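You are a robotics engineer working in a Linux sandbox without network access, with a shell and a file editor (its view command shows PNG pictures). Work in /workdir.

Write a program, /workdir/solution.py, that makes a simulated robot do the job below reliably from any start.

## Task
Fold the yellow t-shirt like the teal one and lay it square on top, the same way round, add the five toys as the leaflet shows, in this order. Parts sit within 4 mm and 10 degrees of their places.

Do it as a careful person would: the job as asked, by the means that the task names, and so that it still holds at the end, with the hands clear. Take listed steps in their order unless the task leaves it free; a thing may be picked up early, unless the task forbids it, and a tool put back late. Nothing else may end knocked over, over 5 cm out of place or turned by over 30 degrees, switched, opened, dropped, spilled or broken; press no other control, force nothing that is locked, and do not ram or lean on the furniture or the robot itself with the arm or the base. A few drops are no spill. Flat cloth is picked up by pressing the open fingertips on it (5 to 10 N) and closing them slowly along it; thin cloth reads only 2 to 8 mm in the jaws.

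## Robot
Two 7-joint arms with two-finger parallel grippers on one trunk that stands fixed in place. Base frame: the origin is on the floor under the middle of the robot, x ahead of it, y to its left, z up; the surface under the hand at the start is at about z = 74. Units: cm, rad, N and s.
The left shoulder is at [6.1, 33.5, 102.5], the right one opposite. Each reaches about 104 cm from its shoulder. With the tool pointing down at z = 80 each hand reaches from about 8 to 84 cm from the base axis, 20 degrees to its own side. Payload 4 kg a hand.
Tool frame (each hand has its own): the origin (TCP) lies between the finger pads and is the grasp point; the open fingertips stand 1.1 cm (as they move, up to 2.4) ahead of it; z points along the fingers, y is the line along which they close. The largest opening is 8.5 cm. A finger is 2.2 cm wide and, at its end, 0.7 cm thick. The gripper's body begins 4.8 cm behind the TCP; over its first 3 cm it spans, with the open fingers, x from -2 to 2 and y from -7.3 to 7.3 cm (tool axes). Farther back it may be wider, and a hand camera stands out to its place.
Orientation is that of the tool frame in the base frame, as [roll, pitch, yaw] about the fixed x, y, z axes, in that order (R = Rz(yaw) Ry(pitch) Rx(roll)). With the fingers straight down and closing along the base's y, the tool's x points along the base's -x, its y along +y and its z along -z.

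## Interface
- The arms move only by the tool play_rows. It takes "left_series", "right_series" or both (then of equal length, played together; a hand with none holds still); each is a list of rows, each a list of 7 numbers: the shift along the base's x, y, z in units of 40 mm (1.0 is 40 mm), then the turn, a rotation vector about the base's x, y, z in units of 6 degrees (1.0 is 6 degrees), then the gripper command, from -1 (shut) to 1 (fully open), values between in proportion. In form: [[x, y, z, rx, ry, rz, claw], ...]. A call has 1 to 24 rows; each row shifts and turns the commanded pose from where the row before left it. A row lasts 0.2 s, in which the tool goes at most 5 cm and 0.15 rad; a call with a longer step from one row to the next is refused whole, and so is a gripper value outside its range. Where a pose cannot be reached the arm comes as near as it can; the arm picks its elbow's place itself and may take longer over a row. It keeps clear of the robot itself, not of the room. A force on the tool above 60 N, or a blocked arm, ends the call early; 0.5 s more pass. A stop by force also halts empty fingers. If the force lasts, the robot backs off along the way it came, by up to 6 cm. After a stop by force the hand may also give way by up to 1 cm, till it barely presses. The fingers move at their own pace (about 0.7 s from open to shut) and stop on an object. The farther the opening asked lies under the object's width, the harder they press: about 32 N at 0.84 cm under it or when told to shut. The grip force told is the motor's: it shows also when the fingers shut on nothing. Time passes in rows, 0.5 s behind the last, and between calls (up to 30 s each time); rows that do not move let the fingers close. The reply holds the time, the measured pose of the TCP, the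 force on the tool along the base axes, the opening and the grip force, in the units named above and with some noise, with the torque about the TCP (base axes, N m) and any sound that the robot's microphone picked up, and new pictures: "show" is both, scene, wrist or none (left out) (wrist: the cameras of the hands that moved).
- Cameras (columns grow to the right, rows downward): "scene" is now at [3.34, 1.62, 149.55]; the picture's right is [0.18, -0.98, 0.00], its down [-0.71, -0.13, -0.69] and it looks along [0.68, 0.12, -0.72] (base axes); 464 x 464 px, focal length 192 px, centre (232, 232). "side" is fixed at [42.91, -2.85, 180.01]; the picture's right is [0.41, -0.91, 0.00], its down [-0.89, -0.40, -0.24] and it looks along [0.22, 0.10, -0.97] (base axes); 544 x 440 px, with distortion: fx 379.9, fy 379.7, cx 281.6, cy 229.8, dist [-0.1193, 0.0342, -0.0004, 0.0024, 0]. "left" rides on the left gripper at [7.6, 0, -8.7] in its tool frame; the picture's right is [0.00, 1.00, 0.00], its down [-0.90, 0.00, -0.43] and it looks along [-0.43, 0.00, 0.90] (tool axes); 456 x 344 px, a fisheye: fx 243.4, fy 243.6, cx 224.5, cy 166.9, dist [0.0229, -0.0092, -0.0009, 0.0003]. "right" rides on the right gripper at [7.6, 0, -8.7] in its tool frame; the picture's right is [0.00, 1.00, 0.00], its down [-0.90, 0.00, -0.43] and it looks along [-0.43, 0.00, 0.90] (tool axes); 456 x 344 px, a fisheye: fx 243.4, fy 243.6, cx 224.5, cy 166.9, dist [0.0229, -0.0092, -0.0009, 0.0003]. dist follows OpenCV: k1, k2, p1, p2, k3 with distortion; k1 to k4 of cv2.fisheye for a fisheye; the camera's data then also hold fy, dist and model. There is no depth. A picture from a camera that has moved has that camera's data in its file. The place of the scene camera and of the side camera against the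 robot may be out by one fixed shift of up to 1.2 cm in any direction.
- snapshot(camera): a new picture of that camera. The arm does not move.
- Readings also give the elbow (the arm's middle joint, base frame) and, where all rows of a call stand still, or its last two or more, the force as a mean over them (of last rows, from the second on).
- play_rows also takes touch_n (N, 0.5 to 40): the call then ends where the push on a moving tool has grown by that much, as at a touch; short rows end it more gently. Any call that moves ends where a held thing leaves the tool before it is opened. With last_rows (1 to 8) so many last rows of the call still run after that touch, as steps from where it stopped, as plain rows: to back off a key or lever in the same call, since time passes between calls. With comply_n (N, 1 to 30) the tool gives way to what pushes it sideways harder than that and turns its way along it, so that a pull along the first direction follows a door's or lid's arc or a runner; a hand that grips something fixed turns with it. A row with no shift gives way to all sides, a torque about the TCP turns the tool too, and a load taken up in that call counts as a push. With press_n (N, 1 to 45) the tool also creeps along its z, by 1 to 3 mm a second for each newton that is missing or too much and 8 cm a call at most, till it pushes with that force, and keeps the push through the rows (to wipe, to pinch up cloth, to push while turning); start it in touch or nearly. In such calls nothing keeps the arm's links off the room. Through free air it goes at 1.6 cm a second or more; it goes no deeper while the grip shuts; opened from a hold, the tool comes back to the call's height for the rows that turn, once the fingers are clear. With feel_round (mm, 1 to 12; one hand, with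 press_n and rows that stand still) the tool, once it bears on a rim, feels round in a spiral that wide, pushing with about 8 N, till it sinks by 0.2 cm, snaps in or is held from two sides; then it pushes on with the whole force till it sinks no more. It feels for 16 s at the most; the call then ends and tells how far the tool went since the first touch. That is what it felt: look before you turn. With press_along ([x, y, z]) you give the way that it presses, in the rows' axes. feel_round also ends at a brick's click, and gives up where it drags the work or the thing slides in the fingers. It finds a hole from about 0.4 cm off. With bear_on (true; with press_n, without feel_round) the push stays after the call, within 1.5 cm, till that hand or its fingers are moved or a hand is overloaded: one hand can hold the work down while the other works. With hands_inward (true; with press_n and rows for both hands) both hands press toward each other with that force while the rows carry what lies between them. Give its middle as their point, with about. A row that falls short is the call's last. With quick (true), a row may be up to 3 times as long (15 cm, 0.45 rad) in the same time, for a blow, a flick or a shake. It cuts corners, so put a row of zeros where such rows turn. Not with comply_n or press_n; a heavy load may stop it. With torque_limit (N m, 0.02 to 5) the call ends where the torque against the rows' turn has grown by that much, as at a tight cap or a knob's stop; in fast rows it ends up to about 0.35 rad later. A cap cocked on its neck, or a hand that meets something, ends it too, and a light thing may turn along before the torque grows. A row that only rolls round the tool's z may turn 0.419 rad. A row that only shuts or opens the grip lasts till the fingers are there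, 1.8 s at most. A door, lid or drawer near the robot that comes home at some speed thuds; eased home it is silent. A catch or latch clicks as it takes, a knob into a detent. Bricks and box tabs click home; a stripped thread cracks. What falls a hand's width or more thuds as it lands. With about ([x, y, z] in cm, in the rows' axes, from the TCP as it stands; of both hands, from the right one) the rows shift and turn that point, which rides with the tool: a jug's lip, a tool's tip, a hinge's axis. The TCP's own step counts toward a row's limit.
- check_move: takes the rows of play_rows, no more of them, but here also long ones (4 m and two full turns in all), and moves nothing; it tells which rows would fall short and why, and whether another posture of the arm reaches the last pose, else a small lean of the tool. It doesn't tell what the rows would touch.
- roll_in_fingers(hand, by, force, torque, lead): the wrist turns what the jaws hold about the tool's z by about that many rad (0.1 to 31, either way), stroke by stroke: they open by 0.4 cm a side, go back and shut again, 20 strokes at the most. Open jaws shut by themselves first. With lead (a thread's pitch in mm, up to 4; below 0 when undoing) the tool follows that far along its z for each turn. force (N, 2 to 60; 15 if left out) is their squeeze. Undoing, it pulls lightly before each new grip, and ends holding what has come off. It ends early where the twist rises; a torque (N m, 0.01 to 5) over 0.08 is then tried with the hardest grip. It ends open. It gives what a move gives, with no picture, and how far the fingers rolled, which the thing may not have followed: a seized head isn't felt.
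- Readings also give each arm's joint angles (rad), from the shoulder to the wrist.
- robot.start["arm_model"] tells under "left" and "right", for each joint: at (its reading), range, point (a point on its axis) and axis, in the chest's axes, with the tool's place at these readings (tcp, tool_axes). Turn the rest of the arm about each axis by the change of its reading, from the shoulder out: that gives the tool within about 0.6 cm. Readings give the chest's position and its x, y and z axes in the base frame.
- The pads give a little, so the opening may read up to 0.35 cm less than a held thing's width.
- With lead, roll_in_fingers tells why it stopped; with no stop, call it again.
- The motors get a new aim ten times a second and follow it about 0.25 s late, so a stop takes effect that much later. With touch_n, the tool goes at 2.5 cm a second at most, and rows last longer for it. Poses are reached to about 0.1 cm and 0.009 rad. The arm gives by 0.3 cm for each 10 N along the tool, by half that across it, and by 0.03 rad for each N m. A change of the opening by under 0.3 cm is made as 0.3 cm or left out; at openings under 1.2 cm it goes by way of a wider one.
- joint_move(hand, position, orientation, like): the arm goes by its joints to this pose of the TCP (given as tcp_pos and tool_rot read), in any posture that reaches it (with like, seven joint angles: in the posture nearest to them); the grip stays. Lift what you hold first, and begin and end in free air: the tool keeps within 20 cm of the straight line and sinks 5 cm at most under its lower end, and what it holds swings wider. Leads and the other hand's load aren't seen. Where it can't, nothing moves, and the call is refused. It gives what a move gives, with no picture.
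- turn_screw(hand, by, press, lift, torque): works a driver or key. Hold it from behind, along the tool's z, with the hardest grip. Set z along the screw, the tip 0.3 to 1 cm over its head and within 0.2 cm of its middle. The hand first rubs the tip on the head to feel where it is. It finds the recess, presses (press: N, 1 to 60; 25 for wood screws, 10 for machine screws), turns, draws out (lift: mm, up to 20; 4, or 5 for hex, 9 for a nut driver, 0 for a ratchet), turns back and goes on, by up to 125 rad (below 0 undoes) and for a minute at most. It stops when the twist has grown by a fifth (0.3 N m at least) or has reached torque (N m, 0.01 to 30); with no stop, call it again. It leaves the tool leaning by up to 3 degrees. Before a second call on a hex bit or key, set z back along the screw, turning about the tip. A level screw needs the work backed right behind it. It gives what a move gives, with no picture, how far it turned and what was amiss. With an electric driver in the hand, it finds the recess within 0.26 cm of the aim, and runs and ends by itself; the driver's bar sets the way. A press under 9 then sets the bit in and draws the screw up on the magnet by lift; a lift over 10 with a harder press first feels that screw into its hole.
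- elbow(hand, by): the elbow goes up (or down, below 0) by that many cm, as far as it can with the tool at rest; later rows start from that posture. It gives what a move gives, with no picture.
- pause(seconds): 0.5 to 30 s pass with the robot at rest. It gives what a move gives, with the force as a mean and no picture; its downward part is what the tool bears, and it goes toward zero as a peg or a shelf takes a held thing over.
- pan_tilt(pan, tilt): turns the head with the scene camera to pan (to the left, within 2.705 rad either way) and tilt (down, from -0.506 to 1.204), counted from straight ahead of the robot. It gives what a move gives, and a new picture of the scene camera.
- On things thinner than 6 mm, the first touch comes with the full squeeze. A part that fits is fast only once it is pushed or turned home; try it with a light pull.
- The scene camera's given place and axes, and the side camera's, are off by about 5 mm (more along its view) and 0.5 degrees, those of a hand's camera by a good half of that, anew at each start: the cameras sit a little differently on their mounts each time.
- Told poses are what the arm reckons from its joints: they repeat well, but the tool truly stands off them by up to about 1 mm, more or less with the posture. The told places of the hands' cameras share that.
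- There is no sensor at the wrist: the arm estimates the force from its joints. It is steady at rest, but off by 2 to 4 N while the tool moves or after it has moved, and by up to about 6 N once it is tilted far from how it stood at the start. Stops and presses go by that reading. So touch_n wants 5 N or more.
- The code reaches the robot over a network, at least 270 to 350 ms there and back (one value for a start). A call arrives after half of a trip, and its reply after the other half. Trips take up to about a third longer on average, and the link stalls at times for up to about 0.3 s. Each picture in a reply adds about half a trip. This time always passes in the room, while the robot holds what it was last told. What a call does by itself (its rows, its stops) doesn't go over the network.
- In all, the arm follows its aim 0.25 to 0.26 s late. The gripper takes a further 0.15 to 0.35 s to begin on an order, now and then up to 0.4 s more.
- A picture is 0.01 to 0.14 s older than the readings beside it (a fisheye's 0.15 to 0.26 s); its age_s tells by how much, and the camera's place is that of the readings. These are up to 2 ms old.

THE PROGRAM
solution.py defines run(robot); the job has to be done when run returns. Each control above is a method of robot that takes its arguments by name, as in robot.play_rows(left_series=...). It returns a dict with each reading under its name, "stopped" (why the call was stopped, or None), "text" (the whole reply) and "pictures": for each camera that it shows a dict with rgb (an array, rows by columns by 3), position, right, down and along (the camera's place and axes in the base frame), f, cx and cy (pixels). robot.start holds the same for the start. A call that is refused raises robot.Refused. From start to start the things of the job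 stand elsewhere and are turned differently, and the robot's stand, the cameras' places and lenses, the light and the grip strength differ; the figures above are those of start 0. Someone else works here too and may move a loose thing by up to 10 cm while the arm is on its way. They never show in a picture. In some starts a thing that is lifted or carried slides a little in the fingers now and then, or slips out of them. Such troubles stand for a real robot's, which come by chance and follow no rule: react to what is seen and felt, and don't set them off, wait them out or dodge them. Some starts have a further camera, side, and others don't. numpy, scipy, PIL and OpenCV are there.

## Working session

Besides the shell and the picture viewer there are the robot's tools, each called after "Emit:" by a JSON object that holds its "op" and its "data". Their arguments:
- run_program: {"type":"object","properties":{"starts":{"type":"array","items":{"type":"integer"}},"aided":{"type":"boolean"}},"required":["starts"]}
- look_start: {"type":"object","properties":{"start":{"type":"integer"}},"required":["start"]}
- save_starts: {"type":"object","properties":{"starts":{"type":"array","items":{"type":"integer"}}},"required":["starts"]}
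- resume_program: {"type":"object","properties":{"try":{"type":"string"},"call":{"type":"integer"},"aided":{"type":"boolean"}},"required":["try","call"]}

Start 0 reads:
t: 0.0
left_tcp_pos: [44.48, 11.92, 109.07]
left_tool_rot: [-3.142, 0.002, -3.14]
left_ft_force: [0.0, 0.0, 0.0]
left_moment: [0.0, 0.0, 0.0]
left_opening: 8.52
left_grip_force: 0.0
left_joint angles: [0.138, 0.349, -0.538, 1.339, 0.18, 1.497, 2.478]
left_elbow: [20.1, 31.7, 142.11]
right_tcp_pos: [43.54, -32.59, 106.14]
right_tool_rot: [3.141, 0.002, -3.141]
right_ft_force: [0.0, 0.0, 0.0]
right_moment: [0.0, 0.0, 0.0]
right_opening: 8.52
right_grip_force: 0.1
right_joint angles: [-0.925, 0.637, -1.616, 1.604, 0.637, 1.571, 2.44]
right_elbow: [19.81, -53.31, 136.69]
chest position: [-0.01, -0.0, 102.49]
chest axes: [[1.0, 0.0004, 0.0], [-0.0004, 1.0, 0.0], [0.0, 0.0, 1.0]]
head pan, tilt: [0.18, 0.812]
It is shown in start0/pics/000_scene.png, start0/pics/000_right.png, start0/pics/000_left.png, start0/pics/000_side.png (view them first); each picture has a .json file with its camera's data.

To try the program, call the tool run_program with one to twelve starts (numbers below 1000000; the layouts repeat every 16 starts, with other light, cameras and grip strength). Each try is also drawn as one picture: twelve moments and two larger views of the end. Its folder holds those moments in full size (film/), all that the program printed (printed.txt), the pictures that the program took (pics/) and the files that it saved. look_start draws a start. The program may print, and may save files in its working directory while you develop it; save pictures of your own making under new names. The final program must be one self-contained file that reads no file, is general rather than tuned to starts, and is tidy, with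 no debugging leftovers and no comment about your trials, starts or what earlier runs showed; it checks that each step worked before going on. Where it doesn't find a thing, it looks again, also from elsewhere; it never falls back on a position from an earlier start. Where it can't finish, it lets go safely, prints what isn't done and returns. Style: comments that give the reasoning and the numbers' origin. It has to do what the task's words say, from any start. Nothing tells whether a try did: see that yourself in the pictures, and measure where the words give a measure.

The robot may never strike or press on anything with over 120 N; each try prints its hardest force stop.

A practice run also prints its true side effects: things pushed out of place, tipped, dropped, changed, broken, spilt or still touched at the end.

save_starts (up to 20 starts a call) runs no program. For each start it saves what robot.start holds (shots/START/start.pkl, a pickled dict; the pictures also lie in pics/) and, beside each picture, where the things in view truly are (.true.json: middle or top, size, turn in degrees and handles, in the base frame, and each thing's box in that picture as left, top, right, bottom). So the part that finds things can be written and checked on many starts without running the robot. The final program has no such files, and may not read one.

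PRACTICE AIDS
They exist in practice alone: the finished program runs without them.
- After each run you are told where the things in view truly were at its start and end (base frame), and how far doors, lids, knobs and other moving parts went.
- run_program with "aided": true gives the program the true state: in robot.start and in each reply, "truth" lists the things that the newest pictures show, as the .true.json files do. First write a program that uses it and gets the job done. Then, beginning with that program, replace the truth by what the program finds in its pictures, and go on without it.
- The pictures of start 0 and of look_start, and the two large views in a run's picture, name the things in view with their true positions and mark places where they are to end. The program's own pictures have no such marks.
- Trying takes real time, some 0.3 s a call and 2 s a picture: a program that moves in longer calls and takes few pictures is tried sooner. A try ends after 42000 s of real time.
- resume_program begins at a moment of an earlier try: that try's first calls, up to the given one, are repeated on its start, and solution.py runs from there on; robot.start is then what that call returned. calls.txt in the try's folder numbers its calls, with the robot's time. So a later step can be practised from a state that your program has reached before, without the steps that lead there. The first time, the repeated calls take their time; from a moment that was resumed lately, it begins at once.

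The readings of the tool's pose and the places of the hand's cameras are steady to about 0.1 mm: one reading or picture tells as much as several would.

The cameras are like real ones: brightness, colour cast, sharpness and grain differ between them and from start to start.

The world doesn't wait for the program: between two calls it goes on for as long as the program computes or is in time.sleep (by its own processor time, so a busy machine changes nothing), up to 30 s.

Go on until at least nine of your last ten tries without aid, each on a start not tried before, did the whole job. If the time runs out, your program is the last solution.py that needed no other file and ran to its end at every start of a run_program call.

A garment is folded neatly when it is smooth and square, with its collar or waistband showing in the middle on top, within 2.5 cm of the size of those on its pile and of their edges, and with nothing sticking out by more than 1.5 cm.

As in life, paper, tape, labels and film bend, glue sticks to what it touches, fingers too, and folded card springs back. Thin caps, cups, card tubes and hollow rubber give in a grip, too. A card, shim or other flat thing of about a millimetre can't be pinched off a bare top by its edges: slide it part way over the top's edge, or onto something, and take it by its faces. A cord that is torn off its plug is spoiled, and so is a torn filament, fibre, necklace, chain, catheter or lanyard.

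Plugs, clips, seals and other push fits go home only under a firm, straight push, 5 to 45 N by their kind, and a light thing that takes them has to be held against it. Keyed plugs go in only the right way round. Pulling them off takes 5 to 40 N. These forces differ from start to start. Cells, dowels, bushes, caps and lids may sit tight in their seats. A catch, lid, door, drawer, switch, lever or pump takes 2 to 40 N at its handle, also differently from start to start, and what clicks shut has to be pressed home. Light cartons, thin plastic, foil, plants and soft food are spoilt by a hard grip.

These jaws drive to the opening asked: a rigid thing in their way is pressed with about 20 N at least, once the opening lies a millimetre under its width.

```bash
cd /workdir; ls -laR . | head -50; cat start0/pics/*.json; nproc; free -g; python3 -c "import cv2, numpy, scipy; print(cv2.__version__, numpy.__version__, scipy.__version__)"; pip list 2>/dev/null
```

```text
.:
total 16
drwxr-xr-x  4 agent agent 4096 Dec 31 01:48 .
drwxr-xr-x 22 root  root  4096 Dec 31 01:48 ..
drwxr-xr-x  2 agent agent 4096 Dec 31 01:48 pics
drwxr-xr-x  3 agent agent 4096 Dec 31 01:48 start0

./pics:
total 8
drwxr-xr-x 2 agent agent 4096 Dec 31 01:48 .
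drwxr-xr-x 4 agent agent 4096 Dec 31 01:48 ..

./start0:
total 12
drwxr-xr-x 3 agent agent 4096 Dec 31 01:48 .
drwxr-xr-x 4 agent agent 4096 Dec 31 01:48 ..
drwxr-xr-x 2 agent agent 4096 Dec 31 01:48 pics

./start0/pics:
total 1204
drwxr-xr-x 2 agent agent   4096 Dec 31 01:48 .
drwxr-xr-x 3 agent agent   4096 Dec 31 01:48 ..
-rw-r--r-- 1 agent agent    270 Jan  1  1970 000_left.json
-rw-r--r-- 1 agent agent 218872 Jan  1  1970 000_left.png
-rw-r--r-- 1 agent agent    271 Jan  1  1970 000_right.json
-rw-r--r-- 1 agent agent 212930 Jan  1  1970 000_right.png
-rw-r--r-- 1 agent agent    192 Jan  1  1970 000_scene.json
-rw-r--r-- 1 agent agent 345481 Jan  1  1970 000_scene.png
-rw-r--r-- 1 agent agent    275 Jan  1  1970 000_side.json
-rw-r--r-- 1 agent agent 423455 Jan  1  1970 000_side.png
{"position": [36.76, 11.84, 117.74], "right": [-0.0034, 1.0, 0.0009], "down": [0.9014, 0.0026, 0.4331], "along": [0.4331, 0.0022, -0.9014], "f": 243.4, "cx": 224.5, "cy": 166.9, "fy": 243.6, "dist": [0.0229, -0.0092, -0.0009, 0.0003], "model": "fisheye", "age_s": 0.197}{"position": [36.02, -32.51, 114.73], "right": [-0.0029, 1.0, 0.0004], "down": [0.9019, 0.0024, 0.4319], "along": [0.4319, 0.0016, -0.9019], "f": 243.4, "cx": 224.5, "cy": 166.9, "fy": 243.6, "dist": [0.0229, -0.0092, -0.0009, 0.0003], "model": "fisheye", "age_s": 0.234}{"position": [3.34, 1.62, 149.55], "right": [0.1784, -0.984, 0.0], "down": [-0.7132, -0.1293, -0.689], "along": [0.6779, 0.1229, -0.7248], "f": 191.6, "cx": 232.0, "cy": 232.0, "age_s": 0.045}{"position": [42.91, -2.85, 180.01], "right": [0.4108, -0.9117, 0.0], "down": [-0.8859, -0.3991, -0.2364], "along": [0.2156, 0.0971, -0.9716], "f": 379.9, "cx": 281.6, "cy": 229.8, "fy": 379.7, "dist": [-0.1193, 0.0342, -0.0004, 0.0024, 0], "model": "radial", "age_s":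 0.099}2
               total        used        free      shared  buff/cache   available
Mem:               3           0           3           0           0           3
Swap:              0           0           0
4.12.0 2.3.5 1.16.1
```

View /workdir/start0/pics/000_scene.png

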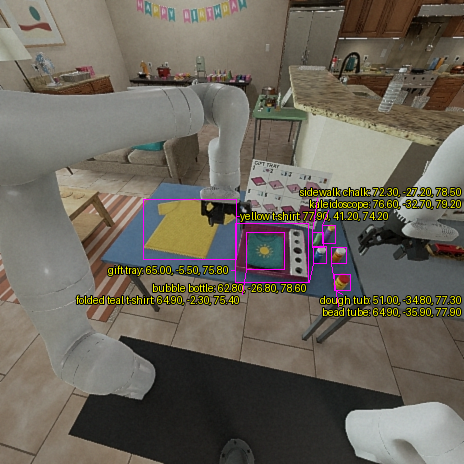

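View /workdir/start0/pics/000_side.png

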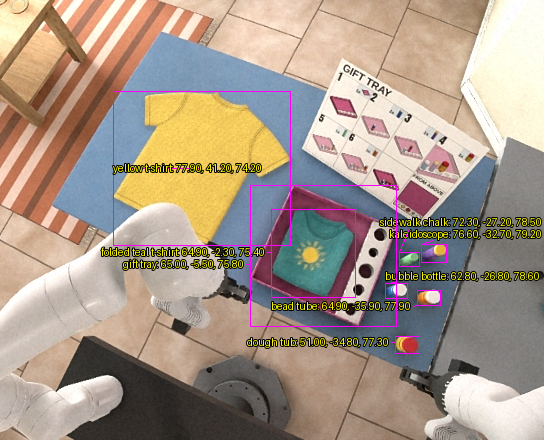

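View /workdir/start0/pics/000_left.png

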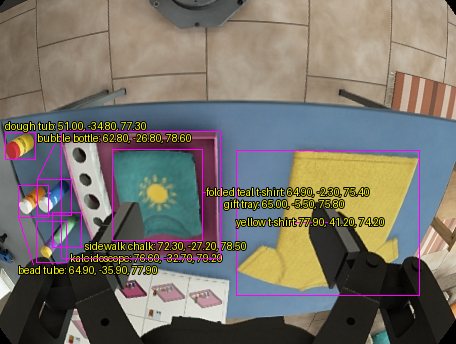

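View /workdir/start0/pics/000_right.png

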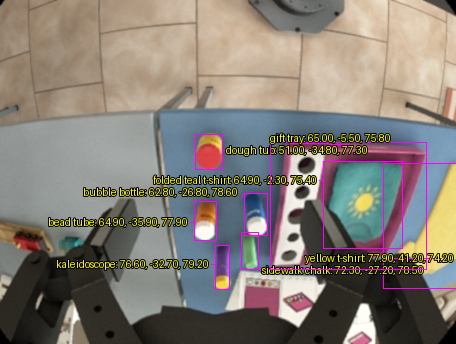

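Emit:
{"op": "save_starts", "data": {"starts": [0,1,2,3,4,5,6,7,8,9,10,11,12,13,14,15]}}

```text
shots/0: start.pkl, pics/000_scene.true.json, pics/000_right.true.json, pics/000_left.true.json, pics/000_side.true.json
shots/1: start.pkl, pics/000_scene.true.json, pics/000_right.true.json, pics/000_left.true.json, pics/000_side.true.json
shots/2: start.pkl, pics/000_scene.true.json, pics/000_right.true.json, pics/000_left.true.json, pics/000_side.true.json
shots/3: start.pkl, pics/000_scene.true.json, pics/000_right.true.json, pics/000_left.true.json, pics/000_side.true.json
shots/4: start.pkl, pics/000_scene.true.json, pics/000_right.true.json, pics/000_left.true.json, pics/000_side.true.json
shots/5: start.pkl, pics/000_scene.true.json, pics/000_right.true.json, pics/000_left.true.json, pics/000_side.true.json
shots/6: start.pkl, pics/000_scene.true.json, pics/000_right.true.json, pics/000_left.true.json, pics/000_side.true.json
shots/7: start.pkl, pics/000_scene.true.json, pics/000_right.true.json, pics/000_left.true.json, pics/000_side.true.json
shots/8: start.pkl, pics/000_scene.true.json, pics/000_right.true.json, pics/000_left.true.json, pics/000_side.true.json
shots/9: start.pkl, pics/000_scene.true.json, pics/000_right.true.json, pics/000_left.true.json, pics/000_side.true.json
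shots/10: start.pkl, pics/000_scene.true.json, pics/000_right.true.json, pics/000_left.true.json, pics/000_side.true.json
shots/11: start.pkl, pics/000_scene.true.json, pics/000_right.true.json, pics/000_left.true.json, pics/000_side.true.json
shots/12: start.pkl, pics/000_scene.true.json, pics/000_right.true.json, pics/000_left.true.json, pics/000_side.true.json
shots/13: start.pkl, pics/000_scene.true.json, pics/000_right.true.json, pics/000_left.true.json, pics/000_side.true.json
shots/14: start.pkl, pics/000_scene.true.json, pics/000_right.true.json, pics/000_left.true.json, pics/000_side.true.json
shots/15: start.pkl, pics/000_scene.true.json, pics/000_right.true.json, pics/000_left.true.json, pics/000_side.true.json
```

```bash
cd /workdir; ls shots/0 shots/0/pics; cat shots/0/pics/000_side.true.json; echo; python3 -c "
import pickle
s=pickle.load(open('shots/0/start.pkl','rb'))
for k,v in s.items():
    if k=='pictures':
        for c,p in v.items(): print(c,{a:(b if a!='rgb' else b.shape) for a,b in p.items()})
    else: print(k,':',v)
"
```

```text
shots/0:
pics
start.pkl

shots/0/pics:
000_left.json
000_left.png
000_left.true.json
000_right.json
000_right.png
000_right.true.json
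000_scene.json
000_scene.png
000_scene.true.json
000_side.json
000_side.png
000_side.true.json
{"time_s": 0.0, "things": [{"name": "yellow t-shirt", "centre": [77.9, 41.2, 74.2], "corners": [[54.2, 25.4, 74.2], [88.5, 15.6, 74.3], [90.2, 66.0, 74.3], [55.4, 58.7, 74.2]], "top_z": 74.8, "own_corners": [[54.2, 25.4, 74.2], [55.4, 58.7, 74.2], [90.2, 66.0, 74.3], [88.5, 15.6, 74.3]], "lies_open": 1.0, "neck": [98.1, 40.5, 74.2], "box": [113, 91, 290, 245]}, {"name": "bubble bottle", "centre": [62.8, -26.8, 78.6], "size": [3.2, 3.2, 9.2], "yaw": 46.0, "tilt": 0, "foot_top_z": [74.0, 83.2], "box": [385, 283, 407, 298]}, {"name": "kaleidoscope", "centre": [76.6, -32.7, 79.2], "size": [2.9, 2.9, 10.5], "yaw": 96.0, "tilt": 0, "foot_top_z": [74.0, 84.5], "box": [421, 244, 446, 262]}, {"name": "dough tub", "centre": [51.0, -34.8, 77.3], "size": [4.0, 4.0, 6.6], "yaw": 103.0, "tilt": 0, "foot_top_z": [74.0, 80.6], "box": [395, 336, 419, 353]}, {"name": "sidewalk chalk", "centre": [72.3, -27.2, 78.5], "size": [2.5, 2.5, 9.0], "yaw": -17.0, "tilt": 0, "foot_top_z": [74.0, 83.0], "box": [399, 252, 419, 266]}, {"name": "bead tube", "centre": [64.9, -35.9, 77.9], "size": [3.5, 3.5, 7.8], "yaw": -39.0, "tilt": 0, "foot_top_z": [74.0, 81.8], "box": [417, 290, 440, 305]}, {"name": "folded teal t-shirt", "centre": [64.9, -2.3, 75.4], "size": [18.9, 22.9, 2.1], "yaw": -90.0, "tilt": 0, "foot_top_z": [74.4, 76.5], "box": [271, 209, 355, 297]}, {"name": "gift tray", "centre": [65.0, -5.5, 75.8], "size": [31.6, 29.2, 3.6], "yaw": -90.0, "tilt": 0, "foot_top_z": [74.0, 77.6], "box": [250, 185, 396, 326]}]}
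stopped : None
text : t: 0.0
left_tcp_pos: [44.48, 11.92, 109.07]
left_tool_rot: [-3.142, 0.002, -3.14]
left_ft_force: [0.0, 0.0, 0.0]
left_moment: [0.0, 0.0, 0.0]
left_opening: 8.52
left_grip_force: 0.0
left_joint angles: [0.138, 0.349, -0.538, 1.339, 0.18, 1.497, 2.478]
left_elbow: [20.1, 31.7, 142.11]
right_tcp_pos: [43.54, -32.59, 106.14]
right_tool_rot: [3.141, 0.002, -3.141]
right_ft_force: [0.0, 0.0, 0.0]
right_moment: [0.0, 0.0, 0.0]
right_opening: 8.52
right_grip_force: 0.1
right_joint angles: [-0.925, 0.637, -1.616, 1.604, 0.637, 1.571, 2.44]
right_elbow: [19.81, -53.31, 136.69]
chest position: [-0.01, -0.0, 102.49]
chest axes: [[1.0, 0.0004, 0.0], [-0.0004, 1.0, 0.0], [0.0, 0.0, 1.0]]
head pan, tilt: [0.18, 0.812]
t : 0.0
left_tcp_pos : [44.48, 11.92, 109.07]
left_tool_rot : [-3.142, 0.002, -3.14]
left_ft_force : [0.0, 0.0, 0.0]
left_moment : [0.0, 0.0, 0.0]
left_opening : 8.52
left_grip_force : 0.0
left_joint angles : [0.138, 0.349, -0.538, 1.339, 0.18, 1.497, 2.478]
left_elbow : [20.1, 31.7, 142.11]
right_tcp_pos : [43.54, -32.59, 106.14]
right_tool_rot : [3.141, 0.002, -3.141]
right_ft_force : [0.0, 0.0, 0.0]
right_moment : [0.0, 0.0, 0.0]
right_opening : 8.52
right_grip_force : 0.1
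right_joint angles : [-0.925, 0.637, -1.616, 1.604, 0.637, 1.571, 2.44]
right_elbow : [19.81, -53.31, 136.69]
chest position : [-0.01, -0.0, 102.49]
chest axes : [[1.0, 0.0004, 0.0], [-0.0004, 1.0, 0.0], [0.0, 0.0, 1.0]]
head pan, tilt : [0.18, 0.812]
scene {'position': array([  3.34,   1.62, 149.55]), 'right': array([ 0.1784, -0.984 ,  0.    ]), 'down': array([-0.7132, -0.1293, -0.689 ]), 'along': array([ 0.6779,  0.1229, -0.7248]), 'f': 191.6, 'cx': 232.0, 'cy': 232.0, 'age_s': 0.045, 'rgb': (464, 464, 3)}
right {'position': array([ 36.02, -32.51, 114.73]), 'right': array([-2.9e-03,  1.0e+00,  4.0e-04]), 'down': array([0.9019, 0.0024, 0.4319]), 'along': array([ 0.4319,  0.0016, -0.9019]), 'f': 243.4, 'cx': 224.5, 'cy': 166.9, 'fy': 243.6, 'dist': array([ 0.0229, -0.0092, -0.0009,  0.0003]), 'model': 'fisheye', 'age_s': 0.234, 'rgb': (344, 456, 3)}
left {'position': array([ 36.76,  11.84, 117.74]), 'right': array([-3.4e-03,  1.0e+00,  9.0e-04]), 'down': array([0.9014, 0.0026, 0.4331]), 'along': array([ 0.4331,  0.0022, -0.9014]), 'f': 243.4, 'cx': 224.5, 'cy': 166.9, 'fy': 243.6, 'dist': array([ 0.0229, -0.0092, -0.0009,  0.0003]), 'model': 'fisheye', 'age_s': 0.197, 'rgb': (344, 456, 3)}
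side {'position': array([ 42.91,  -2.85, 180.01]), 'right': array([ 0.4108, -0.9117,  0.    ]), 'down': array([-0.8859, -0.3991, -0.2364]), 'along': array([ 0.2156,  0.0971, -0.9716]), 'f': 379.9, 'cx': 281.6, 'cy': 229.8, 'fy': 379.7, 'dist': array([-0.1193,  0.0342, -0.0004,  0.0024,  0.    ]), 'model': 'radial', 'age_s': 0.099, 'rgb': (440, 544, 3)}
arm_model : {'left': {'at': [0.13823, 0.34994, -0.53809, 1.33919, 0.1789, 1.49819, 2.47889], 'range': [[-3.05433, 3.05433], [-2.19911, 2.19911], [-3.05433, 3.05433], [0.03491, 2.53073], [-3.05433, 3.05433], [-2.04204, 2.04204], [-3.05433, 3.05433]], 'point': [[6.0, 33.0, -12.84], [6.07, 33.53, 0.0], [13.31, 33.17, 19.76], [20.07, 31.68, 39.64], [36.09, 18.4, 38.27], [44.42, 11.89, 37.52], [44.45, 11.89, 20.78]], 'axis': [[0.0, 0.0, -1.0], [0.1377, 0.9905, 0.0], [0.3395, -0.0472, 0.9394], [0.5951, 0.7842, -0.1757], [0.7869, -0.613, -0.0708], [0.6146, 0.7888, 0.0019], [0.0025, 0.0004, -1.0]], 'slides': [False, False, False, False, False, False, False], 'tcp': [44.48, 11.89, 6.57], 'tool_axes': [[-1.0, -0.0007, -0.0025], [-0.0007, 1.0, 0.0004], [0.0025, 0.0004, -1.0]]}, 'right': {'at': [-0.92468, 0.63792, -1.61617, 1.60326, 0.63774, 1.5708, 2.43997], 'range': [[-3.05433, 3.05433], [-2.19911, 2.19911], [-3.05433, 3.05433], [0.03491, 2.53073], [-3.05433, 3.05433], [-2.04204, 2.04204], [-3.05433, 3.05433]], 'point': [[6.0, -33.0, -12.84], [5.57, -33.32, 0.0], [12.6, -43.71, 16.9], [19.82, -53.32, 34.18], [35.4, -39.47, 34.58], [43.48, -32.62, 34.59], [43.49, -32.61, 17.85]], 'axis': [[0.0, 0.0, 1.0], [0.7985, 0.6021, 0.0], [-0.3585, 0.4755, -0.8034], [-0.5194, 0.6135, 0.5949], [-0.7637, -0.6456, -0.0009], [-0.6456, 0.7637, -0.0006], [-0.0011, -0.0001, 1.0]], 'slides': [False, False, False, False, False, False, False], 'tcp': [43.5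, -32.61, 3.64], 'tool_axes': [[-1.0, -0.0001, -0.0011], [-0.0001, 1.0, 0.0001], [0.0011, 0.0001, -1.0]]}}
```

```bash
cd /workdir; mkdir -p dev view; python3 -c "
import pickle,cv2,numpy as np
for g in range(4):
    ims=[]
    for i in range(4*g,4*g+4):
        s=pickle.load(open(f'shots/{i}/start.pkl','rb'))
        im=s['pictures']['side']['rgb'][:,:,::-1].copy()
        im=cv2.resize(im,(816,660),interpolation=cv2.INTER_CUBIC)
        cv2.putText(im,str(i),(10,30),0,1,(0,0,255),2)
        ims.append(im)
    cv2.imwrite(f'view/side{g}.png',np.vstack([np.hstack(ims[:2]),np.hstack(ims[2:])]))
for i in range(16):
    s=pickle.load(open(f'shots/{i}/start.pkl','rb'))
    print(i,s['left_tcp_pos'],s['right_tcp_pos'],s['chest position'] if 'chest position' in s else '',{c:(p['rgb'].shape,p['f'],p['position']) for c,p in s['pictures'].items()})
"
```

```text
0 [44.48, 11.92, 109.07] [43.54, -32.59, 106.14] [-0.01, -0.0, 102.49] {'scene': ((464, 464, 3), 191.6, array([  3.34,   1.62, 149.55])), 'right': ((344, 456, 3), 243.4, array([ 36.02, -32.51, 114.73])), 'left': ((344, 456, 3), 243.4, array([ 36.76,  11.84, 117.74])), 'side': ((440, 544, 3), 379.9, array([ 42.91,  -2.85, 180.01]))}
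1 [45.27, 8.14, 108.38] [48.16, -34.4, 101.73] [0.0, -0.01, 102.48] {'scene': ((464, 464, 3), 235.0, array([  1.82,   1.32, 147.67])), 'right': ((344, 456, 3), 243.4, array([ 40.62, -34.48, 110.36])), 'left': ((344, 456, 3), 243.4, array([ 37.58,   8.15, 117.06])), 'side': ((440, 544, 3), 409.3, array([ 36.92,  13.21, 181.78]))}
2 [45.73, 4.77, 99.85] [45.95, -29.07, 107.9] [0.0, -0.01, 102.48] {'scene': ((464, 464, 3), 183.3, array([  2.74,   1.36, 148.68])), 'right': ((344, 456, 3), 243.4, array([ 38.43, -29.1 , 116.52])), 'left': ((344, 456, 3), 243.4, array([ 38.06,   4.77, 108.53])), 'side': ((440, 544, 3), 362.1, array([ 31.2 ,   3.14, 181.29]))}
3 [44.39, 11.95, 106.11] [56.55, -39.76, 98.81] [-0.01, 0.02, 102.47] {'scene': ((464, 464, 3), 215.8, array([  1.95,   1.27, 147.8 ])), 'right': ((344, 456, 3), 243.4, array([ 48.96, -39.9 , 107.45])), 'left': ((344, 456, 3), 243.4, array([ 36.73,  12.01, 114.82])), 'side': ((440, 544, 3), 355.9, array([ 38.7 ,  19.66, 177.44]))}
4 [52.68, 13.53, 100.46] [45.16, -30.28, 102.78] [0.01, -0.02, 102.47] {'scene': ((464, 464, 3), 195.8, array([  1.59,   1.44, 147.49])), 'right': ((344, 456, 3), 243.4, array([ 37.63, -30.34, 111.4 ])), 'left': ((344, 456, 3), 243.4, array([ 44.99,  13.54, 109.13])), 'side': ((440, 544, 3), 424.0, array([ 25.83,  14.81, 175.85]))}
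5 [45.77, 4.19, 98.58] [47.54, -40.99, 103.98] [0.01, 0.0, 102.49] {'scene': ((464, 464, 3), 187.0, array([  2.81,   0.5 , 148.66])), 'right': ((344, 456, 3), 243.4, array([ 40.01, -40.9 , 112.64])), 'left': ((344, 456, 3), 243.4, array([ 38.08,   4.18, 107.25])), 'side': ((440, 544, 3), 458.7, array([ 25.58,   9.26, 181.43]))}
6 [44.76, 10.53, 108.76] [55.45, -37.62, 101.31] [0.01, 0.01, 102.47] {'scene': ((464, 464, 3), 226.1, array([  2.06,   1.42, 147.93])), 'right': ((344, 456, 3), 243.4, array([ 47.65, -37.54, 109.93])), 'left': ((344, 456, 3), 243.4, array([ 37.18,  10.49, 117.46])), 'side': ((440, 544, 3), 381.9, array([ 26.15,  14.59, 177.62]))}
7 [37.61, -1.67, 101.83] [52.44, -48.45, 99.46] [0.01, 0.0, 102.47] {'scene': ((464, 464, 3), 216.2, array([  2.89,   0.16, 148.73])), 'right': ((344, 456, 3), 243.4, array([ 44.78, -48.6 , 108.08])), 'left': ((344, 456, 3), 243.4, array([ 29.98,  -1.64, 110.5 ])), 'side': ((440, 544, 3), 406.7, array([ 39.85,  -3.7 , 185.75]))}
8 [37.58, -1.1, 104.83] [52.23, -54.16, 102.23] [0.0, 0.01, 102.48] {'scene': ((464, 464, 3), 185.6, array([  2.82,   0.16, 148.65])), 'right': ((344, 456, 3), 243.4, array([ 44.5 , -54.08, 110.85])), 'left': ((344, 456, 3), 243.4, array([ 30.03,  -1.11, 113.53])), 'side': ((440, 544, 3), 393.1, array([ 40.73, -15.7 , 179.96]))}
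9 [45.41, 7.37, 105.42] [44.4, -31.4, 108.28] [0.0, 0.0, 102.49] {'scene': ((464, 464, 3), 235.4, array([  2.4 ,   0.87, 148.21])), 'right': ((344, 456, 3), 243.4, array([ 36.93, -31.34, 116.9 ])), 'left': ((344, 456, 3), 243.4, array([ 37.69,   7.35, 114.1 ])), 'side': ((440, 544, 3), 545.6, array([ 19.18,   6.14, 211.58]))}
10 [37.42, 3.98, 106.17] [55.3, -51.57, 99.43] [0.0, -0.0, 102.5] {'scene': ((464, 464, 3), 209.3, array([  2.84,   0.76, 148.71])), 'right': ((344, 456, 3), 243.4, array([ 47.74, -51.75, 108.07])), 'left': ((344, 456, 3), 243.4, array([ 29.73,   4.06, 114.89])), 'side': ((440, 544, 3), 400.9, array([ 38.61,  -3.02, 183.66]))}
11 [54.36, -0.6, 107.06] [46.04, -42.52, 103.3] [0.0, 0.02, 102.48] {'scene': ((464, 464, 3), 176.3, array([ 3.0400e+00, -1.3000e-01,  1.4892e+02])), 'right': ((344, 456, 3), 243.4, array([ 38.35, -42.69, 111.92])), 'left': ((344, 456, 3), 243.4, array([ 46.78,  -0.56, 115.75])), 'side': ((440, 544, 3), 331.9, array([ 68.43,   5.2 , 188.3 ]))}
12 [52.15, 15.26, 98.18] [45.39, -29.88, 108.33] [0.0, 0.0, 102.5] {'scene': ((464, 464, 3), 196.6, array([  1.88,   2.17, 147.93])), 'right': ((344, 456, 3), 243.4, array([ 37.56, -29.91, 116.95])), 'left': ((344, 456, 3), 243.4, array([ 44.57,  15.24, 106.89])), 'side': ((440, 544, 3), 328.9, array([ 34.39,  38.41, 173.22]))}
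13 [51.69, 16.7, 98.2] [44.11, -31.75, 105.57] [0.02, 0.01, 102.48] {'scene': ((464, 464, 3), 179.7, array([  2.16,   1.81, 148.12])), 'right': ((344, 456, 3), 243.4, array([ 36.33, -31.67, 114.19])), 'left': ((344, 456, 3), 243.4, array([ 44.12,  16.7 , 106.87])), 'side': ((440, 544, 3), 331.8, array([ 34.77,  35.43, 186.34]))}
14 [37.44, 3.09, 100.98] [56.23, -50.01, 98.43] [-0.01, -0.02, 102.47] {'scene': ((464, 464, 3), 212.2, array([  2.76,   0.86, 148.63])), 'right': ((344, 456, 3), 243.4, array([ 48.72, -50.09, 107.06])), 'left': ((344, 456, 3), 243.4, array([ 29.77,   3.1 , 109.69])), 'side': ((440, 544, 3), 416.1, array([ 27.87,   0.65, 182.03]))}
15 [37.55, -1.77, 98.54] [42.84, -45.71, 106.41] [-0.0, 0.0, 102.48] {'scene': ((464, 464, 3), 239.9, array([  3.5 ,   0.41, 149.6 ])), 'right': ((344, 456, 3), 243.4, array([ 35.09, -45.76, 115.08])), 'left': ((344, 456, 3), 243.4, array([ 30.02,  -1.79, 107.28])), 'side': ((440, 544, 3), 415.4, array([ 25.38, -10.04, 176.12]))}
```

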